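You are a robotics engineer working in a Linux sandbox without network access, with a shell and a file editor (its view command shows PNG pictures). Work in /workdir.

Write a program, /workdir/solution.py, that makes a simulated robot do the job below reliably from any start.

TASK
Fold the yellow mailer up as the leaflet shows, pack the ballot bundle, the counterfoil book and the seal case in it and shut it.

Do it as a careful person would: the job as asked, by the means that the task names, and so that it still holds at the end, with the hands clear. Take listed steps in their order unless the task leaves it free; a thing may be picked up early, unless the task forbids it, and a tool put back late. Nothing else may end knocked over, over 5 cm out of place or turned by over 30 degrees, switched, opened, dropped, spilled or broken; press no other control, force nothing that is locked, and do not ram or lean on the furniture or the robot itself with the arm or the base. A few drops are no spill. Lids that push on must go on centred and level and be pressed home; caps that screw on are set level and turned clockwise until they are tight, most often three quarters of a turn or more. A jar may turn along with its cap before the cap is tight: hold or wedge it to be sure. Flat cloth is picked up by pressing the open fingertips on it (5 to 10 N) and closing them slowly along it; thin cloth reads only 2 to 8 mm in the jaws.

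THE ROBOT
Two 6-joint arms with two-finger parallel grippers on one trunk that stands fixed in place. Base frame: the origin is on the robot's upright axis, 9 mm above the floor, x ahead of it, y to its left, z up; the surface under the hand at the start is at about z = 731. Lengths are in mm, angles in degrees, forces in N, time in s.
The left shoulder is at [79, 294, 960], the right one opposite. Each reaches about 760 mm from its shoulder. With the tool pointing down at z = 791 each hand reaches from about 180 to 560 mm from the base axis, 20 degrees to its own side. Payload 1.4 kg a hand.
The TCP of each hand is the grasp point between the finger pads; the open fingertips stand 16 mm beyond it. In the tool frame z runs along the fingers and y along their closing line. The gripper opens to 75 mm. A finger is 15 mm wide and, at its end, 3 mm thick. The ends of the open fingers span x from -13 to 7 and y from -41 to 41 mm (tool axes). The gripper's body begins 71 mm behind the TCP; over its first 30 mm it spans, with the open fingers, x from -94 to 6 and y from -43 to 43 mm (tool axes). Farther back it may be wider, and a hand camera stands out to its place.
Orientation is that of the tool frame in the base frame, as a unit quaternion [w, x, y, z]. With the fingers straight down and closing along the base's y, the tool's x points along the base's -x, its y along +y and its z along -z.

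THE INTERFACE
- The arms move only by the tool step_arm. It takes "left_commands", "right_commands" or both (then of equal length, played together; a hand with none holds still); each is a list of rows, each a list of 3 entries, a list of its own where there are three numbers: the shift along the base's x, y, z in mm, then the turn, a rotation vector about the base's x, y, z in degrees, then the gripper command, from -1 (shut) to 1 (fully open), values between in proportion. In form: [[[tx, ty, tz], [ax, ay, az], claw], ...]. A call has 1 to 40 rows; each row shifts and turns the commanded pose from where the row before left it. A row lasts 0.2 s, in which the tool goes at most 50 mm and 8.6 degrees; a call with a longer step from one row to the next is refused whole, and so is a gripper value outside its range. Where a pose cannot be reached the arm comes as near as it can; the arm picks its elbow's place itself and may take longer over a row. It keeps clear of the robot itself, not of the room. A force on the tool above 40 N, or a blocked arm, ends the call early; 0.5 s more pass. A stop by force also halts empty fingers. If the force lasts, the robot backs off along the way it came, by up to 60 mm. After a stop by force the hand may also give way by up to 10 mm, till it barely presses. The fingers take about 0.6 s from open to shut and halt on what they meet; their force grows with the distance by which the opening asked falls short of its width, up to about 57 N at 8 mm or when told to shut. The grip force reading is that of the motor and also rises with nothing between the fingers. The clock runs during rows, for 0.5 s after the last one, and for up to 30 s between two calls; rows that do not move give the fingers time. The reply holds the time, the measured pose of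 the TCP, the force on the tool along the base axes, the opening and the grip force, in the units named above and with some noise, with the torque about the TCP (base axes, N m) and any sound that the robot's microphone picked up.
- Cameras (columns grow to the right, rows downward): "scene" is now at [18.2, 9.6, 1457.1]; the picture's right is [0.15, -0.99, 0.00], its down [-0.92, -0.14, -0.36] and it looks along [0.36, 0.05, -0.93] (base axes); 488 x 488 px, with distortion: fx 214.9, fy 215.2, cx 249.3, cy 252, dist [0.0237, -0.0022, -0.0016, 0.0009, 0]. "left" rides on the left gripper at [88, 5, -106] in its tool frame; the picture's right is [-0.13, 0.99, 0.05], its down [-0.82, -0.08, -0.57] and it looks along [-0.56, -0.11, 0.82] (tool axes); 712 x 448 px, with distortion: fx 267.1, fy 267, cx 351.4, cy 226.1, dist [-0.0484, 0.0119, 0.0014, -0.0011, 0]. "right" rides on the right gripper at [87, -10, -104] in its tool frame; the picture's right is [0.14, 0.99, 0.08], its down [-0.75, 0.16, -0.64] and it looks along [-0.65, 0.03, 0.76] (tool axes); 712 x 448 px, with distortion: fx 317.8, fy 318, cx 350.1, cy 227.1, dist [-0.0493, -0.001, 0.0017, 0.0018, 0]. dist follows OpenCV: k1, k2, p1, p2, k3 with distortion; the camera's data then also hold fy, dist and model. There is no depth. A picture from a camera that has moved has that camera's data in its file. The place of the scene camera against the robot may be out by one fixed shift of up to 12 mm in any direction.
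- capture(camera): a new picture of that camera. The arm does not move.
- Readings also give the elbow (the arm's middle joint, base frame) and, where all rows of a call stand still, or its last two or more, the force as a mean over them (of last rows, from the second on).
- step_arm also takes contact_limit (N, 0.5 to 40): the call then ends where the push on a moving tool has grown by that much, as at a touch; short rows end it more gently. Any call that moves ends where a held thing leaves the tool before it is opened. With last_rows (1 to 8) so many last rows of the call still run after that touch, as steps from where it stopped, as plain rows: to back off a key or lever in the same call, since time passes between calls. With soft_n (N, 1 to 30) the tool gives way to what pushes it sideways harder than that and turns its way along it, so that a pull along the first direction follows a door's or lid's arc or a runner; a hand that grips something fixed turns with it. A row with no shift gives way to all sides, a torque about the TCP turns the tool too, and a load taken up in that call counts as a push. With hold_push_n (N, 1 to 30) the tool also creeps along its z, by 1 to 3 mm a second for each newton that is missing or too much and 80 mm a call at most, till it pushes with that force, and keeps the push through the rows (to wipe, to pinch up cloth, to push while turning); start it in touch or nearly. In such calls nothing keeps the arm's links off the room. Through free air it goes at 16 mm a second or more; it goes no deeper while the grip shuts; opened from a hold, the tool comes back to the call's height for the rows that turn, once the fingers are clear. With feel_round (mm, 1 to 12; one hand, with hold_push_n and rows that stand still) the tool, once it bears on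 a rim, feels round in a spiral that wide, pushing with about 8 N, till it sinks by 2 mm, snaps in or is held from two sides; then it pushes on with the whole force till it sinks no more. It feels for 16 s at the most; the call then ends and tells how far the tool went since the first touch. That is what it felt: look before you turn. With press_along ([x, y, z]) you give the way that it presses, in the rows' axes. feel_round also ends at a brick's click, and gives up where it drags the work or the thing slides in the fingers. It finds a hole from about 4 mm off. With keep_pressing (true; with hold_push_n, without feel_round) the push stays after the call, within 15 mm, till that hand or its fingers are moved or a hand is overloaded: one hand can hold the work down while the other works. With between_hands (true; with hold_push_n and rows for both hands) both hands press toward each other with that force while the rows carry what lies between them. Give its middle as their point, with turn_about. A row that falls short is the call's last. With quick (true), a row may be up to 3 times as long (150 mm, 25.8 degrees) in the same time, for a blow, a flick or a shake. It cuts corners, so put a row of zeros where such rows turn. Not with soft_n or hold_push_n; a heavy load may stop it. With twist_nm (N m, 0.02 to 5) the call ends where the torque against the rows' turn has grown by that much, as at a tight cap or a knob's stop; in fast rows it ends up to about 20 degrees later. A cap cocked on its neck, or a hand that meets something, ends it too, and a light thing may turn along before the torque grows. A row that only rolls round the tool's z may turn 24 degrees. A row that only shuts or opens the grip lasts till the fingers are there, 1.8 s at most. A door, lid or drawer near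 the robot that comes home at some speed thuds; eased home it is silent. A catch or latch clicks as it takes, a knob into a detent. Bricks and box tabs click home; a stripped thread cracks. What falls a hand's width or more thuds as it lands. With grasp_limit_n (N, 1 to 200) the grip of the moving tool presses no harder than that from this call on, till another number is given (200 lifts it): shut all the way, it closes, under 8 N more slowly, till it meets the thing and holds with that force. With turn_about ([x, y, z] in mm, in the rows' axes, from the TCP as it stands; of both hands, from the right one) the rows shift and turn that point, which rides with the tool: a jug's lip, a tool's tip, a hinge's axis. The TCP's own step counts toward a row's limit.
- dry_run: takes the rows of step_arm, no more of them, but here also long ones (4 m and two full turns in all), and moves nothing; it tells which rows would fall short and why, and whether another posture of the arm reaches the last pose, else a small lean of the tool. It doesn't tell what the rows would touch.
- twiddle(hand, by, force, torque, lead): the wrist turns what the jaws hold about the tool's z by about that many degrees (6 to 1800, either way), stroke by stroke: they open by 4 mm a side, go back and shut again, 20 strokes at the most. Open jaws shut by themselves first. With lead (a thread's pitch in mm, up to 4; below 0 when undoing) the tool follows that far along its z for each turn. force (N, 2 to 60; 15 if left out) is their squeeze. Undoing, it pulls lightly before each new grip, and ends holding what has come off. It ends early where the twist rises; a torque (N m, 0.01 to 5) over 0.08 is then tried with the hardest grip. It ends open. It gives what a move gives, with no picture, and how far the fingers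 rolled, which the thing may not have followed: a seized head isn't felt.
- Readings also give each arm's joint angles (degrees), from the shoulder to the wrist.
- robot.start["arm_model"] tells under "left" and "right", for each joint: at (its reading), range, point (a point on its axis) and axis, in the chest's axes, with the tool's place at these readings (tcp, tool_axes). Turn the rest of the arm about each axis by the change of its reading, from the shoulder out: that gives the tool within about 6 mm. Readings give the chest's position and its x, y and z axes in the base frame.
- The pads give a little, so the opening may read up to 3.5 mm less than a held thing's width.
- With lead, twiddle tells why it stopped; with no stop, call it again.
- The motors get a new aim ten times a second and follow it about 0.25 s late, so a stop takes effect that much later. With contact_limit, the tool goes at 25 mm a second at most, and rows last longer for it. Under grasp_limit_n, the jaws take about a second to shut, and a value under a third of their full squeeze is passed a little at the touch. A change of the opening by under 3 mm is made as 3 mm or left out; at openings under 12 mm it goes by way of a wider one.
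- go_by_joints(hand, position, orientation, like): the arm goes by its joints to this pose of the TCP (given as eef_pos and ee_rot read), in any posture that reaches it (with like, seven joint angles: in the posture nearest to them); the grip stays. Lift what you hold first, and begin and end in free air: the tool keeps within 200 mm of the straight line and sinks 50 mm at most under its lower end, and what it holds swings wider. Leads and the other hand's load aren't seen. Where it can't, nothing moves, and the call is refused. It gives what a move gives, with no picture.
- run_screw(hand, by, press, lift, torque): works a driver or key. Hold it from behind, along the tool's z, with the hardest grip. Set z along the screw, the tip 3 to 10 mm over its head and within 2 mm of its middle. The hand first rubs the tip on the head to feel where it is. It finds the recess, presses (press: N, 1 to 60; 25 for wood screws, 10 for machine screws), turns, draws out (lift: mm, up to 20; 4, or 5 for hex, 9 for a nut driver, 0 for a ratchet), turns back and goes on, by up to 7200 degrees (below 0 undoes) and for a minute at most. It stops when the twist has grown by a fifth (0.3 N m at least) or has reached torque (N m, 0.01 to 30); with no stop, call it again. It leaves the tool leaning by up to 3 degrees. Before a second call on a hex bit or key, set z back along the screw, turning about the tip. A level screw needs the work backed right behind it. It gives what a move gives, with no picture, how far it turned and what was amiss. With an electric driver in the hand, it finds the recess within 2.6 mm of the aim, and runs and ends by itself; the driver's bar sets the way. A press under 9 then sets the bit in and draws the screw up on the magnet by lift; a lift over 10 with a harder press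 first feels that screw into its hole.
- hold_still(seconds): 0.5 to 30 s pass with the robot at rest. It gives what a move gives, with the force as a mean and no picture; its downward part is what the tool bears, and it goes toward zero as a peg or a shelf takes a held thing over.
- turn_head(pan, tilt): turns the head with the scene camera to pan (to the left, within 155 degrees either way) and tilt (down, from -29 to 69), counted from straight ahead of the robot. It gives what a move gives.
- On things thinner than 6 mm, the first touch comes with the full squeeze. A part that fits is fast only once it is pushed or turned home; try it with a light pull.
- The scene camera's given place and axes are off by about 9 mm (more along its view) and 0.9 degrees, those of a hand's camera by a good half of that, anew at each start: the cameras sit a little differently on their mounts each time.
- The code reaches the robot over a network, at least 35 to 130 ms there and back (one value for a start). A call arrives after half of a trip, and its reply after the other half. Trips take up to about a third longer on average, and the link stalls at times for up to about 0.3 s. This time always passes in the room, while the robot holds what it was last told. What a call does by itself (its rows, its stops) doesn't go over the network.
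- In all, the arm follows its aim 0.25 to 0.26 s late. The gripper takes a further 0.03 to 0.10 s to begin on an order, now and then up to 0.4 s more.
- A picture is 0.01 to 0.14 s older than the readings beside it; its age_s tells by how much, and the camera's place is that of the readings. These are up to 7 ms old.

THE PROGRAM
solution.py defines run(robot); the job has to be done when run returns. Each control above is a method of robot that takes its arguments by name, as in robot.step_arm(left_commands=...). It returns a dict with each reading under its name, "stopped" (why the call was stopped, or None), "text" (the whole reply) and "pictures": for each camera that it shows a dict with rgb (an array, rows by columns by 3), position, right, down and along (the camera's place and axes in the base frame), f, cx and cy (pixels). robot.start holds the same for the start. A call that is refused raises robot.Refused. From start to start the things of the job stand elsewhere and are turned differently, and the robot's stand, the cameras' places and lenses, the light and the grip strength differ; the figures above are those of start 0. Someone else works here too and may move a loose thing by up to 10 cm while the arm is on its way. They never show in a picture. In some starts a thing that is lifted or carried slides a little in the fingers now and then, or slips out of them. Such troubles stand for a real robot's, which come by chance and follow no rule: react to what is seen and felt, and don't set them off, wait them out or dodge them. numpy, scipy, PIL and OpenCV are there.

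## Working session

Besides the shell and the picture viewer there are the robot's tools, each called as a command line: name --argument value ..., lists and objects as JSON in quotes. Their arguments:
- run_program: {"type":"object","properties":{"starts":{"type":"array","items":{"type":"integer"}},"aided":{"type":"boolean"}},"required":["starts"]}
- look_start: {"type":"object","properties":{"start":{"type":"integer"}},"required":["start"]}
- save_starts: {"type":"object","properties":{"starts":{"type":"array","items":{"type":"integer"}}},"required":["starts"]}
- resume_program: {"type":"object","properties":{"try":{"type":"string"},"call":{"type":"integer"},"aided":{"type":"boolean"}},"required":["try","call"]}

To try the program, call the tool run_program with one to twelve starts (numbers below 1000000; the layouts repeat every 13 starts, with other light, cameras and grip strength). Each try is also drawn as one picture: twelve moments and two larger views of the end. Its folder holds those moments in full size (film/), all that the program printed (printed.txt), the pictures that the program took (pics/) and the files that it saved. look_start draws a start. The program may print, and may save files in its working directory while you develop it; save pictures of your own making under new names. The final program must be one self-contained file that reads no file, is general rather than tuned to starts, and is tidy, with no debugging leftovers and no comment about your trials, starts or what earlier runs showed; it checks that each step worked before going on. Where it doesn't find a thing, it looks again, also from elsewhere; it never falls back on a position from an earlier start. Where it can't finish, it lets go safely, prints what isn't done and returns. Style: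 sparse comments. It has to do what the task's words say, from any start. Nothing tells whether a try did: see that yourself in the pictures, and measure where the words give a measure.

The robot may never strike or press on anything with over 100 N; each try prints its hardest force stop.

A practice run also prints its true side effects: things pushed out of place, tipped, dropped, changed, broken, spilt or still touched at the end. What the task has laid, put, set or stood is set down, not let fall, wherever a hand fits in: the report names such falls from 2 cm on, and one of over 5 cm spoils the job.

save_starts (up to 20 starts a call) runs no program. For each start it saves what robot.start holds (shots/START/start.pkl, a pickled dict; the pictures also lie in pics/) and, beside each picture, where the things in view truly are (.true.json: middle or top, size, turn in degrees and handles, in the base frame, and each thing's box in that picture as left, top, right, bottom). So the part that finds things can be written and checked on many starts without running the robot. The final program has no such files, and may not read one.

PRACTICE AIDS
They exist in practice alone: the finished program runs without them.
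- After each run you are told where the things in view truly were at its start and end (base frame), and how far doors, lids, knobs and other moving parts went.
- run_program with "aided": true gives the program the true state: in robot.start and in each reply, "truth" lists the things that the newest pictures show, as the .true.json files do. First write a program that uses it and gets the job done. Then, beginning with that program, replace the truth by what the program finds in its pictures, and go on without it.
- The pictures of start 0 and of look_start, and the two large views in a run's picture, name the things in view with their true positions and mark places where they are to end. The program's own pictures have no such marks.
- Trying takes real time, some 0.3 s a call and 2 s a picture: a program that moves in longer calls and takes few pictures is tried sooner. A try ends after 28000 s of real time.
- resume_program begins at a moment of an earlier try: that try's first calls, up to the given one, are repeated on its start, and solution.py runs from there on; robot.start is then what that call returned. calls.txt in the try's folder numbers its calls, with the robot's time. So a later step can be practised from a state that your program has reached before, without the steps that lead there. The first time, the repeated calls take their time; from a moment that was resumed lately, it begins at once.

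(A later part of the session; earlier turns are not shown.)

```bash
cd /workdir && wc -l src/*.py && cat src/job.py
```

```text
   153 src/arms.py
    94 src/base.py
   110 src/cam.py
    86 src/card.py
   111 src/dev.py
   202 src/dev0.py
   140 src/eyes.py
    82 src/items.py
   532 src/job.py
   171 src/kin.py
   262 src/pack.py
  1943 total


ERECT = {name: 90.0 * (name not in ("lid", "tuck") and "wing" not in name) for name in CREASES}
PIVOT = vec(60, 0, 0)


def under_lid(angle, v=106, r=150, push=(0, 0), hinge=66.5, behind=0):
    """The fingertip from the side behind the lid, which is turned like a page; push is across and along it."""
    out, normal = vec(cos(angle), 0, sin(angle)), vec(-sin(angle), 0, cos(angle))
    tip = vec(hinge, v, 0) + (r + 66.5 - hinge) * out - behind * normal
    dip, = lookup(tip[2], (5, 33), (55, 8)) if angle < 60 else lookup(angle, (60, 8), (90, 15), (165, 45))
    slant, = lookup(angle, (0, 20), (30, 15), (90, 12), (165, -10))
    way = vec(cos(dip) * sin(slant), -cos(dip) * cos(slant), -sin(dip))
    return pointing(tip, way, force=push[0] * normal - push[1] * out)


def behind_lid(angle, r, push=(0, 0)):
    return under_lid(angle, 65, r, push, behind=4)


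def on_side_wall(u, z, lean=30, grip=0, push=0):
    return aim([u, 104.7, z], 0, lean, 0, grip, force=[0, 0, -push])


def rolling(angle):
    """One finger turns the inner wall down by this angle while the other backs the outer wall."""
    v, z, tilt, lean, grip = lookup(angle, (20, 91, 124, 55, 27, 65), (50, 68, 112, 40, 27, 66), (75, 55, 93, 27, 27, 68),
                                    (90, 52, 79, 24, 27, 68), (110, 55, 60, 16, 28, 61), (135, 65, 41, 4, 30, 50),
                                    (160, 82, 28, -5, 33, 33), (180, 100, 24, -2, 33, 9))
    force = 3.5 * vec(0, -cos(angle), -sin(angle)) if angle < 100 else vec(0, 0, -1.5)
    return aim([8, v, z], tilt, lean, 0, grip, -1, force)


def side_creases(hand):
    return hand + " outer", hand + " top", hand + " inner"


def with_lid(step, angle):
    return step.within(about([66.5, 0, 72.8], [0, -angle, 0]))


def on_lid(angle, push=0, gap=2):
    return aim(with_lid(aim([66.5 + gap, 45, 158]), angle).tip, 43, 0, -70, force=[0, 0, -push])


class Job(Packer):
    """Folds the mailer, step by step."""

    def calibrate(self, frame, *aims):
        views = [self.scene]
        for step in aims:
            self.go(BOTH, step.but(grip=75), frame=frame, rest=1)
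            views += self.capture(*SIDE)
        self.box.fit(views, (50, 40, 30, 20, 12, 8, 5, 3, 3), learn=True)
        return views

    def look_around(self):
        self.go(BOTH, ASIDE)
        self.arms.reply = self.robot.turn_head(pan=0, tilt=62)
        self.box.search(*self.capture("scene"))
        self.box.fit([self.scene], (20, 12, 8))
        self.calibrate(pose([400, 0, self.table]), aim([-30, 230, 150], 30, 15), aim([-40, 150, 90], 30, 25, -90),
                       aim([-70, 130, 130], 10, 10, -30), aim([20, 190, 140], 55, -3, 88))
        self.go(BOTH, HOME)
        self.top, self.leaflet = map_table(self.scene, self.box.frame, self.box.fold)
        for name in ITEMS:
            self.locate(name)

    def refine(self):
        views = self.calibrate(self.box.frame, aim([-25, 140, 40], 8, 8), aim([0, 150, 90], 30, 25, -90),
                               aim([110, 160, 70], 55, 5, -35), aim([-30, 170, 70], 40, 10, 80))
        for hand in SIDE:
            self.box.fit_fingertips([view for view in views if view.camera == hand])
        self.survey()

    def station(self, x):
        """The most central pose at this distance in which the mailer keeps clear of the leaflet."""
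        clear = distance(self.leaflet)
        frames = [pose([x, y, self.box.frame[2, 3]], rz(y / 15)) for y in sorted(range(-100, 101, 10), key=abs)]
        return max(frames, key=lambda frame: min(clear[shadow(frame, self.box.fold)].min(), 12))

    def route(self, goal):
        """Poses through which the blank can be slid and turned to a goal."""
        start, clear = self.box.frame, distance(self.leaflet)

        def strokes(*stops):
            frames = []
            for A, B in zip(stops, stops[1:]):
                count = int(max(abs(heading(inv(A) @ B)) / 42, norm(B[:3, 3] - A[:3, 3]) / 170)) + 1
                frames += [blend(A @ pose(PIVOT), B @ pose(PIVOT), (k + 1) / count) @ pose(-PIVOT) for k in range(count)]
            return frames

        def turned_at(x, y):
            return strokes(start, *[pose([x, y, T[2, 3]], T[:3, :3]) @ pose(-PIVOT) for T in (start, goal)], goal)

        if abs(heading(inv(start) @ goal)) < 42:
            return strokes(start, goal)
        centres = sorted(((x, y) for x in (450, 430, 410) for y in range(-60, 121, 20)),
                         key=lambda c: np.hypot(c[0] - 450, c[1]))
        return turned_at(*max(centres, key=lambda c: min(values_at(clear, c), 305)))

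    def stroke(self, goal):
        """Slides the blank under two fingertips."""
        start = self.box.frame
        middle = heading(blend(start, goal, 0.5))
        grab, span = (pose([-5, 0, 0]), 195) if abs(middle) < 20 else (pose([5, 0, 0], rz(-middle)), 120)
        frames = start @ grab, goal @ grab
        fingers = {hand: max((aim([0, span, 0], 14, lean).of(hand) for lean in (10, 20, 0, 30, -10)), key=lambda a: min(
            ease(hand, *[a.but([0, 0, z]).within(T) for T in frames for z in (0, 70)]), 20)) for hand in SIDE}
        begin, end = ({hand: a.within(frame) for hand, a in fingers.items()} for frame in frames)
        way = {hand: end[hand].tip - begin[hand].tip for hand in SIDE}
        self.arms.move({hand: [a.but([0, 0, 80]), a.but([0, 0, 40])] for hand, a in begin.items()}, rest=1)
        if self.box.agreement(self.capture("left")[0], 15) < 0.5:
            raise Trouble("the mailer has moved")
        self.arms.move({hand: [a.but([0, 0, 10]), a.but([0, 0, 1], force=[0, 0, -7])] for hand, a in begin.items()}, mm=10)
        due = {hand: self.arms.at(hand)[:3, 3] + way[hand] for hand in SIDE}
        self.arms.move({hand: [a.but([0, 0, 1], force=3 * unit(way[hand]) - [0, 0, 7])] for hand, a in end.items()},
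                       mm=8, deg=3)
        self.arms.move({hand: [a.but(np.clip(due[hand] - self.arms.at(hand)[:3, 3], -25, 25) * [1, 1, 0], force=a.force)]
                        for hand, a in self.arms.aim.items()}, mm=8)
        self.arms.move({hand: [a.but([0, 0, 2]), a.but([0, 0, 70])] for hand, a in end.items()}, mm=15)
        self.box.frame = goal

    def is_at(self, x, leeway=1.0):
        off = inv(self.station(x)) @ self.box.frame
        return (abs(vec(*off[:2, 3], heading(off))) < leeway * vec(10, 14, 4)).all()

    def slide(self, x):
        self.attempt("slide the mailer", lambda: self.stroke(self.next_stroke(self.station(x))), lambda: self.is_at(x),
                     tries=20)

    def next_stroke(self, goal):
        frames = self.route(goal)
        step = inv(self.box.frame) @ frames[0]
        return frames[1 if len(frames) > 1 and norm(apply(step, PIVOT) - PIVOT) < 40 and abs(heading(step)) < 5 else 0]

    def clear_space(self):
        stops = [self.box.frame, *self.route(self.station(360)), self.station(405)]
        self.swept = np.any([shadow(blend(A, B, s), self.box.fold) for A, B in zip(stops, stops[1:])
                             for s in np.linspace(0, 1, 7)], 0)
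        zones = [(-60, 60, 250, 400), (170, 300, 100, 325), (-60, 60, -300, -250)]
        self.elbowroom = cover([apply(self.station(x), [[a, c, 0], [b, c, 0], [b, d, 0], [a, d, 0]])
                                for (a, b, c, d), x in zip(zones, (395, 360, 405))])
        taken, obstacles = distance(self.swept | self.elbowroom) < 4, standing(pose([410, 0, self.table]), ERECT)
        for name in sorted(ITEMS, key=lambda item: -abs(self.items[item][1, 3])):
            first = self.items[name]
            if values_at(taken, footprint(name, first)).any() or not best_grasp(first, obstacles):
                parked = []
                self.attempt(f"put the {name} aside", lambda: parked.append(self.park(name, obstacles)), lambda: parked)

    def pin(self, hand, spot, push, *approach):
        """Holds the mailer down with a fingertip."""
        self.go(hand, *[spot.but(shift) for shift in approach or [(0, 0, 70)]], spot.but([0, 0, 9]))
        self.go(hand, spot.but(force=[0, 0, -push]), mm=5, rest=1)
        self.glance(OTHER[hand])

    def lift_wing(self):
        """Bends the left wing up by its edge, so that a finger can get under the lid."""
        def at_edge(angle, push=6.0, lift=0.0):
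            return aim([210, 96.7 + 64 * cos(angle), level + 64 * sin(angle)], 12, 14, 0, 20, 1,
                       rx(angle) @ [0, -push, lift])

        self.slide(360)
        self.pin("right", aim([180, 45, 1], 25, 20, 20), 9)
        beside = aim([210, 171, -7], 12, 14, 0, 20, 1)
        self.go("left", beside.but([0, 4, 47]), beside.but([0, 1, 15]))
        self.go("left", beside, mm=4)
        level = self.miss("left")[2] - 7
        self.go("left", at_edge(0).but([0, 10, 0], force=[0, 0, -1.5]), at_edge(0, 2.5, -1.5), at_edge(0, 6.7, -1.5), mm=4)
        self.go("left", at_edge(0), at_edge(14, 6, 1.4), at_edge(28, 6, 2.1), at_edge(41, 5.5, 3), at_edge(55, 5, 3),
                mm=6, rest=1)
        self.leave("left", [0, 8, 1], [0, 16, 3], [0, 30, 5])
        self.leave("right", [0, 0, 60])

    def reach_under_lid(self):
        self.go("left", under_lid(1, 190).but([0, 0, 50]), under_lid(1, 180).but([0, 0, 10]))
        self.go("left", under_lid(1, 175), under_lid(1), mm=8)

    def crease_front(self):
        """Turns the whole blank about the front crease, after which the front wall stays a little raised."""
        self.slide(360)
        self.pin("right", pointing([-85, 10, 1], [0.1, -0.4, -1], [-0.3, 1, 0]), 12)
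        self.reach_under_lid()
        self.go("left", *[under_lid(a, push=(1, 0), hinge=-66.5) for a in (4, 10, 20, 30, 45, 60, 70)], mm=15)
        self.go("left", *[under_lid(a, hinge=-66.5) for a in (45, 30, 15, 8, 4)],
                *[under_lid(2, v) for v in (106, 130, 180)], under_lid(2, 190).but([0, 0, 50]), mm=20)
        self.leave("right", [0, 0, 80])

    def raise_front(self):
        def outside(angle, push=0):
            out, normal = vec(-cos(angle), 0, sin(angle)), vec(sin(angle), 0, cos(angle))
            r, gap, tilt, lean, rise = lookup(angle, (20, 67, 13, 30, 29, 50), (50, 62, 9, 30, 33, 25),
                                              (80, 58, 2, 30, 35, 0), (120, 60, 2, 30, 35, -40), (150, 60, 2, 25, 35, -80))
            return aim(vec(-66.5, 28, 0) + r * out - gap * normal, tilt, lean, -90, 36 if angle < 135 else 24, -1,
                       push * vec(cos(rise), 0, sin(rise)))

        self.slide(410)
        self.pin("right", aim([22, 50, 1], 35, 0, 0), 15, [-30, 100, 115], [-20, 0, 105])
        start = self.box.fold["front"]
        before = aim([-81 - 73 * cos(start), 28, 65 * sin(start)], 30, 18, -90, 36, -1)
        self.go("left", before.but([0, 50, 60]), before)
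        for push in (5.5, 7, 8):
            self.braced("left", outside(start), mm=8)
            self.braced("left", *[outside(a, push * min(a / 60, 1)) for a in (35, 50, 70, 95, 115, 130) if a > start],
                        share=0.8, mm=8)
            if self.miss("left")[2] > -11:
                break
            self.braced("left", *[outside(a) for a in (100, 70, 50) if a > start], mm=12)
        else:
            raise Trouble("the finger slides down the wall")
        self.braced("left", outside(140, 8), outside(150, 13), outside(158, 17), share=0.5, mm=8, rest=7)
        self.braced("left", *[outside(a) for a in (135, 110, 85, 65)], mm=12)
        self.leave("left", [-10, 0, 60])
        self.leave("right", [-20, 0, 105], [-30, 100, 115])

    def crease_back(self):
        self.slide(360)
        self.pin("right", aim([15, 5, 1], 20, 8, -75), 12, [-30, 100, 115], [-20, 0, 105])
        self.reach_under_lid()
        self.braced("left", *[under_lid(a, push=(2, 0)) for a in (10, 20, 30, 45, 60, 75, 88)], mm=12)
        self.braced("left", *[under_lid(a) for a in (60, 45, 30, 20)], mm=20)
        self.leave("right", [0, 0, 50], [0, 170, 90])
        self.leave("left", [0, 90, 0])

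    def raise_back(self):
        def on_wall(angle, r, push=0):
            tip = vec(66.5 + r * cos(angle) + 4 * sin(angle), 50, r * sin(angle) - 4 * cos(angle))
            return pointing(tip, [-0.05, -0.6, -1], [-1, 0.3, 0], [-0.3 * push, 0, -push])

        self.slide(360)
        self.pin("right", pointing([10, 190, 1], [0.2, -0.45, -1], [-1, 0.3, 0]), 14)
        start = self.box.fold["back"] - 9
        self.go("left", under_lid(start, 200, 200), under_lid(start, 106, 200), behind_lid(start + 2, 200))
        self.go("left", *[behind_lid(angle, r, (1.5, 1.5)) for angle, r in (
            (45, 200), (60, 195), (75, 190), (90, 175), (105, 160), (120, 140), (128, 120)) if angle > start], mm=12)
        self.go("left", *[on_wall(a, 58, push) for a, push in ((132, 4), (142, 7), (152, 12), (158, 17))], mm=8, rest=5)
        self.go("left", on_wall(140, 58), on_wall(125, 65), behind_lid(110, 90), behind_lid(90, 100),
                behind_lid(70, 100), mm=12)
        self.leave("right", [-5, 20, 25], [-50, 60, 80])
        self.go("left", aim([120, 130, 100], 70, 20), aim([110, 200, 100], 60, 25))

    def fold_ears(self, hand):
        def behind(end, angle, push=0, r=45, up=0):
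            out, normal = vec(-end * sin(angle), cos(angle), 0), vec(-end * cos(angle), -sin(angle), 0)
            z, *attitude = lookup(angle, (20, 13, 35, 25, 80), (100, 18, 43, -8, 75)) if end < 0 else lookup(
                angle, (0, 20, 50, 0, -45), (50, 22, 60, 5, -25), (90, 24, 62, 15, -5), (125, 28, 58, 30, 15),
                (160, 32, 53, 38, 35))
            overhang = up * cos(self.box.fold["front"]) * (end < 0)
            return aim(vec(end * 69 - overhang, 105, z + up) + r * out - 6 * normal, *attitude - vec(0, 0.4 * overhang, 0),
                       force=push * normal)

        self.slide(408)
        self.pin(OTHER[hand], aim([0, 46, 1], 20, 8, -75), 15, [-35, 100, 115], [-25, 0, 105])
        for end, name in ((1, hand + " back ear"), (-1, hand + " front ear")):
            start = min(self.box.fold[name], 0) - 20
            way = [(-20, 110, 60), (start + 4, 85, 12)] if end > 0 else [(start + 8, 48, 70), (start, 48, 45)]
            if self.box.fold[name] < 80:
                self.go(hand, *[behind(end, angle, 0, r, up) for angle, r, up in way], behind(end, start))
                self.braced(hand, *[behind(end, a, 1.5) for a in (-15, 0, 20, 40, 60, 90)],
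                            *[behind(end, a, 2.5) for a in (110, 130, 150, 168)], mm=8, rest=5)
                self.braced(hand, *[behind(end, a) for a in (140, 110, 80)], mm=12)
                self.leave(hand, [0, 70, 40])
        self.leave(OTHER[hand], [-25, 0, 105], [-35, 100, 115])

    def clamp(self, hand, grasp, approach, squeeze, thickness):
        """Holds the mailer by a wall."""
        self.go(hand, grasp.but(approach, 40), grasp.but(grip=40))
        self.go(hand, grasp.but(), grasp_limit_n=squeeze, rest=3)
        if abs(self.arms.opening(hand) - thickness) > 0.55 * thickness:
            raise Trouble("the wall is not between the fingers")

    def press_lid_forward(self, hand, r):
        start = self.box.fold["back"] - 27
        self.go(hand, aim([100, 220, r], 60, 25), under_lid(start, 190, r), behind_lid(start, r))
        self.go(hand, behind_lid(78, r, (1, 0)), behind_lid(92, r, (1.5, 0)), mm=10)

    def release_lid(self, hand, r):
        self.go(hand, behind_lid(75, r), behind_lid(58, r), mm=8)
        self.go(hand, under_lid(55, 180, r), aim([100, 210, r], 60, 25), HOME)

    def reach_under_side(self, hand, z):
        self.go(hand, aim([-25, 285, z + 35], 57, 10), aim([-25, 280, z], 57, 10))
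        self.go(hand, aim([-25, 235, z], 57, 10), mm=8)

    def roll_over(self, hand):
        """Raises a side wall with one finger and bends its inner half over the other finger."""
        def outside(angle):
            tilt, lean, grip = lookup(angle, (0, 57, 10, 0), (25, 75, 15, 0), (50, 75, 22, 0), (70, 75, 28, 31),
                                      (90, 65, 28, 62), (100, 60, 28, 62))
            return aim([0, 108.3 + 124 * cos(angle) + 3 * sin(angle), 124 * sin(angle)], tilt, lean, 0, grip, -1,
                       1.5 * vec(0, -sin(angle), cos(angle)))

        if self.is_flat(hand):
            self.box.fold.update(zip(side_creases(hand), (8.0, 4.0, 3.0)))
            self.glance(*SIDE, creases=["back"])
            self.braced(hand, *[outside(a) for a in (10, 25, 40, 55, 70, 85, 95)], mm=10)
            self.braced(hand, *[rolling(a) for a in (30, 50, 75, 90, 105)], mm=8)
        else:
            way = [rolling(75).but().within(about([0, 108.3, 0], [-a, 0, 0])) for a in (48, 32, 16, -3)]
            self.go(hand, way[0].but([-20, 70, 25]), way[0])
            self.braced(hand, *way, *[rolling(a).within(pose([0, -4, 0])) for a in (90, 105)], mm=8)
        self.box.fold.update(zip(side_creases(hand), (90.0, 48.0, 57.0)))

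    def is_flat(self, hand):
        return sum(self.box.fold[crease] for crease in side_creases(hand)) < 80

    def roll_in(self, hand):
        """While the first wall goes down, the other hand keeps the back wall upright."""
        if not self.box.fast:
            self.press_lid_forward(OTHER[hand], 130)
        self.go(hand, *[rolling(a) for a in (105, 122, 135, 148, 160, 170, 180)], mm=4, rest=2, grasp_limit_n=200)
        if not self.box.fast:
            self.release_lid(OTHER[hand], 130)

    def seat(self, hand):
        """Leans on the rolled wall, squeezes its tabs over their slots and works them in till they click and are home."""
        def astride(grip, push=0, z=11):
            return on_side_wall(12, z, 33, grip).but(force=[0.13 * push, 0, -push])

        def knead(push, squeeze):
            self.go(hand, astride(15, push), astride(0, push), rest=4, grasp_limit_n=squeeze)
            self.go(hand, astride(15, push), rest=3)

        self.go(hand, astride(0, z=24), rest=3, grasp_limit_n=35)
        if self.arms.opening(hand) > 13 or norm(self.miss(hand)) > 15:
            raise Trouble("the inner wall has not gone down")
        self.go(hand, astride(15, z=24), rest=2)
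        self.go(hand, astride(15), mm=3)
        if self.miss(hand)[2] > 9:
            raise Trouble("the hand does not get down on the wall")
        self.go(hand, astride(15, 13), rest=2)
        for push, squeeze in 2 * ((13, 40), (13, 12), (10, 45), (10, 12), (16, 55), (16, 12), (7, 25), (20, 55), (20, 14)):
            if self.arms.clicks < 2:
                knead(push, squeeze)
        if self.arms.clicks:
            knead(14, 20)
            knead(17, 20)

    def latch(self, hand):
        with suppress(Trouble):
            self.roll_in(hand)
            self.seat(hand)
        if not self.arms.clicks:
            self.go(hand, self.here(hand).but(), *[rolling(a).but() for a in (170, 160, 135, 110, 90, 75)],
                    rolling(75).but().within(about([0, 108.3, 0], [-45, 0, 0])), mm=8)
            raise Trouble("the tabs do not click")
        self.box.fast |= {"front", "back"} if self.box.fast else set()
        self.box.fast |= {name for name in CREASES if hand in name and "wing" not in name}
        self.box.fold.update(dict.fromkeys(self.box.fast, 90.0), front=89.0, back=90.5)
        self.go(hand, on_side_wall(12, 19, 33, 15), on_side_wall(12, 19, 33, 30), on_side_wall(4, 45, 33, 30), mm=8)
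        self.go(hand, on_side_wall(-32, 110, 33, 30), HOME)

    def first_side(self):
        def on_front_wall(angle, push=0, tipped=0):
            step = aim([-66.5, 65, 45], 30, 0, -90, force=[0, 0, -push])
            return step.within(about([66.5, 0, 0], [0, tipped, 0]) @ about([-66.5, 0, 0], [0, angle - 90, 0]))

        if self.is_flat("left"):
            self.slide(408)
        else:
            self.centre(1.5)
        self.arms.clicks = 0
        self.clamp("right", on_front_wall(self.box.fold["front"]), [-5, 0, 60], 20, 3)
        self.go("right", on_front_wall(80, 6), on_front_wall(96, 8), on_front_wall(88, 8), mm=6)
        self.box.fold["front"] = 88.0
        self.press_lid_forward("left", 100)
        self.release_lid("left", 100)
        if self.is_flat("left"):
            self.go("right", on_front_wall(88), on_front_wall(88, -1, 6), on_front_wall(88, -1, 13), mm=6)
            self.reach_under_side("left", 4)
            self.go("right", on_front_wall(88), on_front_wall(88, 8), mm=6)
        self.roll_over("left")
        self.leave("right", [0, 0, 70], grip=40)
        self.latch("left")

    def tow(self, hand, grasp, approach, thickness):
        """Holds the mailer by a wall and draws it to its station."""
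        self.clamp(hand, grasp, approach, 30, thickness)
        self.box.frame = self.station(410)
        self.go(hand, grasp, grasp.but(force=[0, 0, -4.5]), mm=8, deg=3, rest=1)
        self.glance(OTHER[hand], "scene")

    def hold_front_wall(self, hand):
        self.tow(hand, aim([-66.5, 55, 42], 35, 0, -90), [-10, 20, 63], 3)

    def hold_side_wall(self, hand):
        self.centre()
        self.tow(hand, on_side_wall(-14, 44, 31), [-21, 0, 65], 9)

    def centre(self, leeway=2.2):
        if not self.is_at(410, leeway):
            hand = "left" if self.box.frame[1, 3] > 0 else "right"
            self.hold_front_wall(hand)
            self.leave(hand, [-15, 40, 50], [-30, 120, 70], grip=30)
            self.survey()

    def second_side(self):
        def holding(push, tipped=0):
            return hold.but(force=[0, 0, -push]).within(about([0, 110, 0], [-tipped, 0, 0]))

        self.hold_side_wall("left")
        self.arms.clicks, hold = 0, self.here("left")
        if self.is_flat("right"):
            self.go("left", holding(2, 4), holding(2, 8), mm=6, deg=3)
            self.reach_under_side("right", 20)
            self.go("left", holding(2), holding(5), mm=6, deg=3)
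        self.roll_over("right")
        self.latch("right")
        self.leave("left", [-15, 0, 50], [-35, 0, 70], grip=30)

    def load(self, name):
        self.centre()
        self.pack(name)

    def fold_wing(self, hand):
        def around(angle, push=0, ahead=0):
            grip, = lookup(angle, (95, 70), (120, 54), (150, 32), (175, 11))
            return aim([66.5 - ahead - 47 * sin(angle) + 3 * cos(angle), 96.7 + 47 * cos(angle) + 2 * sin(angle), 138],
                       55, -3, 88, grip, 1, [-0.7 * push * max(cos(angle), 0), -push * sin(angle), 0])

        if hand == "left":
            self.hold_side_wall("right")
        else:
            self.hold_front_wall("left")
        self.go(hand, around(-25).but([-50, 90, 0]), around(-25).but([0, 50, 0]), around(-25), grasp_limit_n=200)
        self.braced(hand, around(0), around(25, 1.2, 7), around(50, 2.4, 4),
                    *[around(a, 2.8) for a in (75, 95, 120, 150, 175)], mm=6, rest=8)
        self.go(hand, around(175).but(grip=60), rest=2)
        self.leave(hand, [-10, 80, 10], [-60, 170, 0])
        self.leave(OTHER[hand], [-15, 20, 50], [-35, 60, 75], grip=30)

    def crease_tuck(self):
        def pinching(lid, angle, grip=0, push=0):
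            step = aim([66.5, 40, 236], 45, 0, -90, grip).within(about([66.5, 0, 202.2], [0, -angle, 0]))
            return with_lid(step, lid).but(force=[push, 0, 0])

        self.hold_front_wall("left")
        start = pinching(self.box.fold["lid"], self.box.fold["tuck"], 50)
        self.go("right", start.but([-60, 190, -20]), start.but([0, 110, 0]), start)
        self.go("right", start.but(grip=0), grasp_limit_n=200, rest=3)
        self.braced("right", pinching(-3, 50, 0, 2), pinching(-12, 85, 0, 2.5), pinching(-24, 108, 0, 3), mm=8, rest=1)
        self.braced("right", pinching(-8, 70), pinching(0, 42), mm=8)
        self.go("right", pinching(0, 42, 30), rest=2)
        self.leave("right", [0, 85, 10], [-40, 190, 0])
        self.leave("left", [-15, 40, 50], [-30, 120, 70], grip=30)

    def span_tuck(self):
        """Bends the tuck far under and holds it so, with one finger on it and the other behind the lid."""
        def on_tuck(angle, lid=0):
            r, grip, push, *attitude = lookup(angle, (20, 54, 70, 0, 53, 9), (48, 55, 70, 0, 48, 5), (70, 54, 70, 2.2, 43, 0),
                                              (95, 51, 70, 3.6, 39, 0), (120, 49, 52, 3.5, 35, 0), (135, 48, 41, 3, 35, 0))
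            tip = aim([66.5 - r * sin(angle) + 3 * cos(angle), 40, 202.2 + r * cos(angle) + 2 * sin(angle)])
            return aim(with_lid(tip, lid).tip, *attitude, -90, grip, -1, [0.25 * push * (angle > 90), 0, -push])

        self.centre(1.3)
        self.pin("left", aim([-52, 86, 73], 60, 0, -90), 6, [-10, 70, 50], [0, 0, 25])
        # On a steep tuck the fingertip slides, and the lid leans forward until it takes hold.
        start = min(self.box.fold["tuck"], 80)
        leans = np.clip((68 - start) / 3, 0, 8) * vec(0, 0.8, 1, 0.6, 0.2) + self.box.fold["lid"] * vec(1, 1, 1, 0.7, 0.4)
        above = on_tuck(start - 20, leans[0]).but()
        self.go("right", above.but([-30, 170, -40]), above.but([0, 85, 0]), above, grasp_limit_n=200)
        self.braced("right", *map(on_tuck, np.linspace(start + 5, 95, 5), leans), on_tuck(120), on_tuck(135), mm=6, rest=1)
        self.leave("left", [0, 5, 18], [-10, 70, 40])
        self.box.fold["tuck"] = 135.0
        self.glance("left", "right", creases=["lid", "tuck"])
        if self.box.fold["tuck"] < 109 or self.miss("right")[2] > 16:
            raise Trouble("the tuck has slipped from the fingers")

    def lower_lid(self):
        """The right hand steers the tuck in behind the front wall, and the left takes the lid over."""
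        def lowered(angle):
            step = with_lid(aim([47, 40, 169 + slid], 35, -10 * min(angle / 45, 1), -90, 41), angle)
            return step.but(force=[-0.6 * sin(2 * angle), 0, -3])

        slid = max(self.miss("right")[2], 0)
        self.box.fold.update(tuck=90.0, lid=90.0)
        self.go("right", *[lowered(angle) for angle in (15, 30, 45, 58, 70)], mm=6)
        self.go("left", on_lid(70, gap=50).but([0, 100, 0]), on_lid(70, gap=30))
        self.go("left", on_lid(70, 3), mm=6)
        last = self.here("right")
        self.go("right", last.but(grip=last.grip + 4), last.but(-60 * last.T[:3, 2], last.grip + 10), mm=8)
        self.go("right", HOME)

    def shut(self):
        if self.box.fold["lid"] > 30:
            raise Trouble("the lid has sprung half open")
        self.box.fast |= {"left wing", "right wing"}
        self.span_tuck()
        self.lower_lid()
        self.go("left", on_lid(80, 4), on_lid(90, 4), on_lid(90, 10), mm=5, rest=2)
        self.go("left", on_lid(90), on_lid(90, gap=70), mm=8)

    def bend(self, act, least, *creases, also=(), tries=4):
        self.attempt("fold the " + " and the ".join(creases), act,
                     lambda: all(self.box.fold[crease] > least for crease in creases), *creases, *also, tries=tries)

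    def steps(self):
        yield "find the things", self.look_around
        yield "clear a space", self.clear_space
        yield "lay the mailer straight", lambda: self.slide(360)
        yield "check the hands against the cameras", self.refine
        yield "lift a wing", lambda: self.bend(self.lift_wing, 8, "left wing", tries=10)
        yield "crease the front wall", lambda: self.bend(self.crease_front, 13, "front")
        yield "raise the front wall", lambda: self.bend(self.raise_front, 70, "front", also=("left front ear", "right front ear"))
        yield "crease the back wall", lambda: self.bend(self.crease_back, 18, "back")
        yield "raise the back wall", lambda: self.bend(self.raise_back, 70, "back")
        for hand in ("right", "left"):
            yield f"fold the {hand} ears in", lambda h=hand: self.bend(
                lambda: self.fold_ears(h), 77, h + " back ear", h + " front ear", also=("front", "back"))
        for hand, act in (("left", self.first_side), ("right", self.second_side)):
            yield f"roll the {hand} wall in", lambda h=hand, a=act: self.attempt(
                f"latch the {h} wall", a, lambda: h + " inner" in self.box.fast, "front", "back", *side_creases(h))
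        for name in ITEMS:
            yield f"pack the {name}", lambda n=name: self.attempt(
                f"pack the {n}", lambda: self.load(n), lambda: self.is_packed(n), tries=6)
        for hand in SIDE:
            yield f"fold the {hand} wing", lambda h=hand: self.bend(lambda: self.fold_wing(h), 87, h + " wing")
        yield "fold the tuck", lambda: self.bend(self.crease_tuck, 28, "tuck")
        yield "shut the lid", lambda: self.attempt(
            "shut the lid", self.shut, lambda: self.box.fold["lid"] > 84 and self.quality > 0.88, "lid", "tuck")


def run(robot):
    job = Job(robot)
    steps = list(job.steps())
    for number, (_, step) in enumerate(steps):
        try:
            step()
        except (Trouble, robot.Refused) as trouble:
            job.let_go()
            print(f"Stopped: {trouble}. Not done:", ", ".join(what for what, _ in steps[number:]))
            return
```

```bash
cd /workdir && cat src/pack.py src/base.py
```

```text
SHOULDER = {hand: vec(60, 300 * side) for hand, side in SIDE.items()}
PACKING_LEAN = 30


def ease(hand, *aims):
    """How far these aims keep from the joints' ends and from the robot's trunk."""
    margins = []
    for step in aims:
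        q, margin = step.joints(hand)
        x, _, z, radius = np.vstack(bulk(q, SIDE[hand], step.grip))[:-14].T
        margins += [margin, np.min(np.hypot(np.maximum(x - 152, 0), np.maximum(abs(z - 825) - 25, 0)) - radius)]
    return min(margins)


def standing(frame, angles):
    """Points on the edges of all that stands up from the table."""
    places = folded(frame, angles)[RIM[:, 0].astype(int)]
    points = dot(places[:, :3, :3], RIM[:, None, 1:4]) + places[:, :3, 3]
    return points[points[:, 2] > frame[2, 3] + 8]


def room(hand, step, points):
    balls = np.vstack(bulk(step.joints(hand)[0], SIDE[hand], step.grip))[:-14]
    return np.min(norm(points[:, None] - balls[:, :3]) - balls[:, 3], initial=100)


def footprint(name, place):
    return apply(place, vec([1, 1, 0], [1, 0, 0], [1, -1, 0], [0, -1, 0], [-1, -1, 0], [-1, 0, 0], [-1, 1, 0],
                            [0, 1, 0]) * [*ITEMS[name] / 2, 0])


def values_at(cells, points):
    return cells[tuple(np.clip(cell_of(points), 0, np.array(cells.shape) - 1).T)]


def facing(hand, point):
    """A pose at this point that looks away from a hand's shoulder."""
    return pose(point, rz(atan(*(point[:2] - SHOULDER[hand])[::-1])))


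def grasp_at(place, lean, grip=75):
    """A grasp at an item's middle or, with the hand stretched far out, at its nearer end."""
    return aim([-3 - 4.5 * max(lean - 42, 0), 0, 5], 0, lean, 0, grip).within(place)


def best_grasp(place, obstacles, leans=(PACKING_LEAN,), grip=75):
    """Hand, item pose as that hand takes it, and lean of a grasp across an item's width."""
    for lean in leans:
        for hand in sorted(SIDE, key=lambda h: -SIDE[h] * place[1, 3])[:2 if abs(place[1, 3]) < 110 else 1]:
            options = []
            for turned in (place, place @ pose(R=rz(180))):
                path = [grasp_at(turned, lean, grip).but([0, 0, z]) for z in (0, 50, 100)]
                options.append((min(ease(hand, *path), *(room(hand, step, obstacles) + 5 for step in path)), turned))
            margin, turned = max(options, key=lambda option: option[0])
            if margin > 7:
                return hand, turned, lean
    return None


class Packer(Worker):
    """Handles the three items."""

    def __init__(self, robot):
        super().__init__(robot)
        self.items, self.laid, self.packed, self.gap_made = {}, set(), {}, False
        self.top = self.leaflet = self.swept = self.elbowroom = self.carried = None

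    @property
    def table(self):
        return self.box.frame[2, 3] - 1.5

    def obstacles(self):
        return standing(self.box.frame, self.box.fold)

    def spot(self, view, name, within=2000):
        """Looks for an item in one view, up to some distance from where it was last."""
        where = (distance(self.top) < 10) & (distance(self.leaflet) > 20)
        if name in self.items:
            where &= norm(GRID - self.items[name][:2, 3]) < within
        place, clarity = find_item(view, name, self.table, where, ~shadow(self.box.frame, self.box.fold))
        if clarity < 0.12 or view.sees(footprint(name, place) + [0, 0, 16]).mean() < (0.6 if view.camera in SIDE else 1):
            return False
        if clarity < 0.3 and not (name in self.items and norm(place[:3, 3] - self.items[name][:3, 3]) < 15):
            return False
        self.items[name] = place
        return True

    def locate(self, name):
        if self.spot(self.scene, name, 160):
            return
        for outlook in (ASIDE, aim([380, 330, 960], 0, 15), aim([330, 170, 960], 0, 10, 60)):
            self.go(BOTH, outlook, frame=ROOM, rest=1)
            if any(self.spot(self.capture(camera)[0], name) for camera in CAMERAS[::-1]):
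                return self.go(BOTH, HOME)
        raise Trouble(f"the {name} is not to be seen")

    def travel(self, hand, *aims, **options):
        """Takes a hand to the first aim by way of a point beside the mailer, and on through the others."""
        start = self.arms.aim[hand]
        a, b = ((step.tip - self.box.frame[:3, 3] - [50, 0, 0]) * [1, SIDE[hand], 1] for step in (start, aims[0]))
        if a[0] * b[0] < 0 and self.box.fold["back"] > 45:
            share = a[0] / (a[0] - b[0])
            outward = max(300 - a[1] - share * (b[1] - a[1]), 0) * SIDE[hand]
            aims = start.toward(aims[0], share).but([0, outward, 0]), *aims
        self.arms.move({hand: aims}, **options)

    def sweep(self, name):
        """Pushes an item that cannot be grasped toward easy reach, or as nearly that way as a finger can."""
        place, obstacles = self.items[name], self.obstacles()
        hand = "left" if place[1, 3] > 0 else "right"
        toward = unit(vec(430, 350 * SIDE[hand], place[2, 3]) - place[:3, 3])
        attitudes = [(tilt, lean) for lean in (20, 35, 5, 46, -10) for tilt in (0, -25 * SIDE[hand])] + [(0, 57, 90)]
        for turn, attitude in product((0, 30, -30, 60, -60, 90, -90), attitudes):
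            way = rz(turn) @ toward
            spot = place[:3, 3] - way * (abs(way @ place[:3, :2]) @ ITEMS[name] / 2 + 20)
            start = aim([0, 0, 7], *attitude).within(facing(hand, spot))
            path = [start.but(along * way + [0, 0, up]) for along, up in ((0, 70), (0, 20), (0, 0), (95, 0), (85, 5), (85, 80))]
            if min(ease(hand, *path), *(room(hand, step, obstacles) for step in path)) > 5:
                self.travel(hand, *path[:2])
                self.arms.move({hand: path[2:]}, mm=10)
                return self.travel(hand, HOME.of(hand))
        raise Trouble(f"the {name} is out of reach")

    def pick(self, name, hand, place, lean, grip=75):
        """Lifts an item after a last look at it from close by."""
        for _ in range(3):
            grasp = grasp_at(place, lean, grip)
            self.travel(hand, grasp.but([0, 0, 110]), grasp.but([0, 0, 55]), rest=1)
            if not self.spot(self.capture(hand)[0], name, 130):
                raise Trouble(f"the {name} is not under the hand")
            seen = max((self.items[name] @ pose(R=rz(turn)) for turn in (0, 180)), key=lambda T: T[:3, 0] @ place[:3, 0])
            moved, place = inv(place) @ seen, seen
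            if norm(moved[:3, 3]) < 25 and abs(heading(moved)) < 12:
                # The hand's camera looks along the item and is no surer of that direction than the head's.
                place = place @ pose([-moved[0, 3] / 2, 0, 0])
                break
            if best_grasp(place, self.obstacles(), [lean], grip) is None or ease(hand, grasp_at(place, lean)) < 7:
                raise Trouble(f"the {name} has moved")
        grasp = grasp_at(place, lean, grip)
        self.arms.move({hand: [grasp.but([0, 0, 30])]}, mm=12, rest=1)
        grasp = grasp.but((grasp.tip - self.arms.at(hand)[:3, 3]) * [0.7, 0.7, 0])
        self.arms.move({hand: [grasp.but([0, 0, 20]), grasp]}, mm=8)
        self.arms.move({hand: [grasp.but(grip=0)]}, rest=5, grasp_limit_n=18)
        self.check_held(name, hand)
        self.carried = name, hand, place, lean
        self.arms.move({hand: [grasp.but([0, 0, 100], 0)]}, mm=20)
        self.check_held(name, hand)

    def check_held(self, name, hand):
        if abs(self.arms.opening(hand) - ITEMS[name][1]) > 4:
            raise Trouble(f"the {name} is not in the hand")

    def put(self, name, hand, place, lean):
        grasp, free = grasp_at(place, lean, 0), ITEMS[name][1] + 4
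        self.arms.move({hand: [grasp.but([0, 0, 35])]}, mm=20, rest=1)
        self.check_held(name, hand)
        grasp = grasp.but((grasp.tip - self.arms.at(hand)[:3, 3]) * [0.7, 0.7, 0])
        self.arms.move({hand: [grasp.but([0, 0, -1])]}, mm=8, rest=1)
        self.arms.move({hand: [grasp.but([0, 0, -1], free)]}, rest=3)
        self.arms.move({hand: [grasp.but([0, 0, z], free) for z in (8, 16, 25, 100)]})
        self.items[name], self.carried = place, None

    def let_go(self):
        """An item that is still in the hand is first put back."""
        if self.carried:
            (name, hand, place, lean), self.carried = self.carried, None
            with suppress(Trouble, self.robot.Refused):
                self.check_held(name, hand)
                now, above = self.arms.aim[hand], grasp_at(place, lean, 0).but([0, 0, 100])
                self.arms.move({hand: [now.but([0, 0, above.tip[2] - now.tip[2]], 0)]}, mm=20)
                self.travel(hand, above, mm=20)
                self.put(name, hand, place, lean)
        super().let_go()

    def handy(self, name, grip=75):
        """A grasp for an item, which is pushed to where there is one."""
        for _ in range(4):
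            self.locate(name)
            grasp = best_grasp(self.items[name], self.obstacles(), (PACKING_LEAN, 15, 0, 42, -15, 47), grip)
            if grasp:
                return grasp
            self.sweep(name)
            self.survey()
        raise Trouble(f"the {name} cannot be grasped")

    def parking(self, name, hand, lean, obstacles):
        """A place on the bare table, out of the way of the work, from which an item can be packed."""
        others = cover([footprint(other, place) for other, place in self.items.items() if other != name])
        free = (distance(others) > 28) & (distance(self.leaflet) > 40) & (distance(~self.top) > 6)
        free &= distance(self.swept | shadow(self.box.frame, self.box.fold)) > 15
        places = [facing(hand, vec(*p, self.table)) for p in GRID[::3, ::3][free[::3, ::3]]]
        places = [place for place in places if values_at(free, footprint(name, place)).all()]
        crowding = distance(distance(self.elbowroom) > 10) + np.maximum(30 - distance(~self.top), 0) / 3

        def cost(place):
            return norm(place[:3, 3] - self.items[name][:3, 3]) + 30 * values_at(crowding, footprint(name, place)).max()

        for place in sorted(places, key=cost):
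            paths = [grasp_at(place, a).but([0, 0, z]) for a in (lean, PACKING_LEAN) for z in (0, 100)]
            if all(ease(hand, step) > 12 and room(hand, step, obstacles) > 15 for step in paths):
                return place
        raise Trouble(f"there is no room for the {name}")

    def park(self, name, obstacles):
        hand, place, lean = self.handy(name)
        goal = self.parking(name, hand, lean, obstacles)
        self.pick(name, hand, place, lean)
        self.travel(hand, grasp_at(goal, lean, 0).but([0, 0, 50]), mm=20)
        self.put(name, hand, goal, lean)
        self.travel(hand, HOME.of(hand))

    def in_box(self, name):
        """An item's pose in the mailer, if it lies there."""
        place = inv(self.box.frame) @ self.items[name]
        return place if abs(place[0, 3]) < 64 and abs(place[1, 3]) < 100 else None

    def is_packed(self, name):
        """An item that fell in or lies askew counts only if it cannot be taken up and laid anew."""
        self.locate(name)
        place = self.in_box(name)
        if place is None:
            return False
        neat = name in self.laid and (abs(footprint(name, place)[:, :2] - [6, 0]) < [60, 90]).all()
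        if neat or not best_grasp(self.items[name], self.obstacles(), grip=ITEMS[name][1] + 12):
            self.packed[name] = place[1, 3]
        return name in self.packed

    def pack(self, name):
        """The first two items go to either side, and the last between them."""
        self.laid.discard(name)
        others, inside = list(self.packed.values()), self.in_box(name) is not None
        hand, place, lean = self.handy(name, ITEMS[name][1] + 12 if inside else 75)
        if lean != PACKING_LEAN:
            return self.park(name, self.obstacles())
        middle = -sum(np.sign(v) * ITEMS[other][1] for other, v in self.packed.items()) / 2 * (len(others) > 1)
        v = max((38 * SIDE[hand], -38 * SIDE[hand], middle), key=lambda v: min((abs(v - w) for w in others), default=0))
        if v == middle and not (inside or self.gap_made):
            self.spread(hand, middle)
        self.pick(name, hand, place, lean, ITEMS[name][1] + 12 if inside else 75)
        over = grasp_at(pose([-20, v * SIDE[hand], 105]), lean, 0)
        if not inside:
            self.travel(hand, over.but([0, 250, 0]).of(hand).within(self.box.frame), mm=20, rest=1)
        self.check_held(name, hand)
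        before = self.box.frame
        if not self.find(self.capture(OTHER[hand], "scene")) or norm(self.box.frame[:3, 3] - before[:3, 3]) > 30:
            raise Trouble("the mailer has moved")
        self.go(hand, over.but([0, 60, 0]), over.but([15, 0, -5]), mm=20)
        self.check_held(name, hand)
        self.put(name, hand, self.box.frame @ pose([3, v, 1.5]), lean)
        self.laid.add(name)
        self.go(hand, over, HOME)

    def spread(self, hand, v):
        """Opens the fingers between the first two items to make room for the third."""
        middle = aim([12, v * SIDE[hand], 7], 0, 35)
        self.go(hand, middle.but([-27, 0, 110]), middle.but([0, 0, 50]))
        self.go(hand, middle, mm=8)
        self.go(hand, *[middle.but(grip=grip) for grip in range(16, 52, 5)], rest=1)
        self.gap_made = True
        self.go(hand, middle.but(grip=45), middle.but([0, 0, 50], 45), middle.but([-27, 0, 110]), HOME)


BOTH = "both"
HOME = aim([375, 250, 875], 30, 15)
ASIDE = aim([300, 480, 980], grip=75)
ROOM = np.eye(4)


class Worker:
    """Moves and looks in the mailer's frame. Aims are given for the left hand and mirrored for the right."""

    def __init__(self, robot):
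        self.robot, self.box, self.scene, self.quality = robot, Tracker(table=740), None, 0
        self.arms = Arms(robot, self.box)

    def go(self, hand, *aims, frame=None, **options):
        abreast = pose([np.clip(self.box.frame[0, 3] - 440, -65, 0), 0, 0])
        frames = [abreast if a in (HOME, ASIDE) else self.box.frame if frame is None else frame for a in aims]
        self.arms.move({h: [a.of(h).within(T) for a, T in zip(aims, frames)] for h in SIDE if hand in (h, BOTH)},
                       **options)

    def braced(self, hand, *aims, share=1.0, **options):
        """Moves one hand while the other, which holds the mailer, pushes against it."""
        path, hold = [a.of(hand).within(self.box.frame) for a in aims], self.arms.aim[OTHER[hand]]
        against = [hold.but(force=[*-share * a.force[:2], hold.force[2]]) for a in path]
        self.arms.move({hand: path, OTHER[hand]: against}, **options)

    def here(self, hand):
        return self.arms.aim[hand].within(inv(self.box.frame)).of(hand)

    def miss(self, hand):
        """How far the fingertips are from their aim."""
        return (self.arms.at(hand)[:3, 3] - self.arms.aim[hand].tip) @ self.box.frame[:3, :3] * [1, SIDE[hand], 1]

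    def leave(self, hand, *shifts, grip=None):
        start = self.here(hand)
        self.go(hand, start.but(), start.but(grip=grip), *[start.but(shift, grip) for shift in shifts], HOME, mm=25)

    def capture(self, *cameras):
        views = [View(c, self.robot.capture(camera=c)["pictures"][c], self.arms.reply) for c in cameras]
        for view in views:
            view.settle(self.box.errors)
            if view.camera == "scene":
                self.scene = view
        return views

    def glance(self, *cameras, creases=()):
        if self.box.follow(self.capture(*cameras), creases) < 0.6:
            raise Trouble("the mailer has moved")

    def find(self, views, creases=()):
        """Finds the mailer near where it was or anywhere else, and tells whether it is there."""
        before = self.box.frame, dict(self.box.fold)
        self.quality = self.box.follow(views, creases)
        if self.quality < 0.8:
            nearby = self.quality, self.box.frame, self.box.fold
            self.box.frame, self.box.fold = before
            self.box.search(self.scene)
            afar = self.box.follow(views, creases), self.box.frame, self.box.fold
            self.quality, self.box.frame, self.box.fold = max(nearby, afar, key=lambda fit: fit[0])
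        return self.quality > 0.6

    def survey(self, *creases):
        """Finds the mailer's pose and the angles of these creases, from farther off if need be."""
        for outlook in (HOME, ASIDE, HOME):
            self.go(BOTH, outlook, rest=1)
            self.arms.take_stock(*[hand for hand in SIDE if norm(self.miss(hand)) > 15])
            if self.find(self.capture(*CAMERAS), creases) and outlook is HOME:
                return
        raise Trouble("the mailer is not to be seen")

    def let_go(self):
        """Takes the push off, opens the fingers and draws both hands back and up."""
        for shift in (0, 50, None):
            for hand in SIDE:
                now = Aim(self.arms.at(hand), np.clip(self.arms.opening(hand) + 15 * (shift == 0), 0, 75))
                rise = max(self.box.frame[2, 3] + 130 - now.tip[2], 0)
                way = vec(0, 30 * SIDE[hand], rise) if shift is None else -shift * now.T[:3, 2]
                with suppress(Trouble, self.robot.Refused):
                    self.arms.move({hand: [now.but(way)]}, mm=15, rest=1)

    def attempt(self, what, act, done, *creases, tries=4):
        """Repeats an action until its result is seen."""
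        for _ in range(tries):
            if done():
                return
            try:
                act()
            except (Trouble, self.robot.Refused) as trouble:
                print(f"{what}: {trouble}")
                self.let_go()
            self.survey(*creases)
        if not done():
            raise Trouble(f"could not {what}")
```

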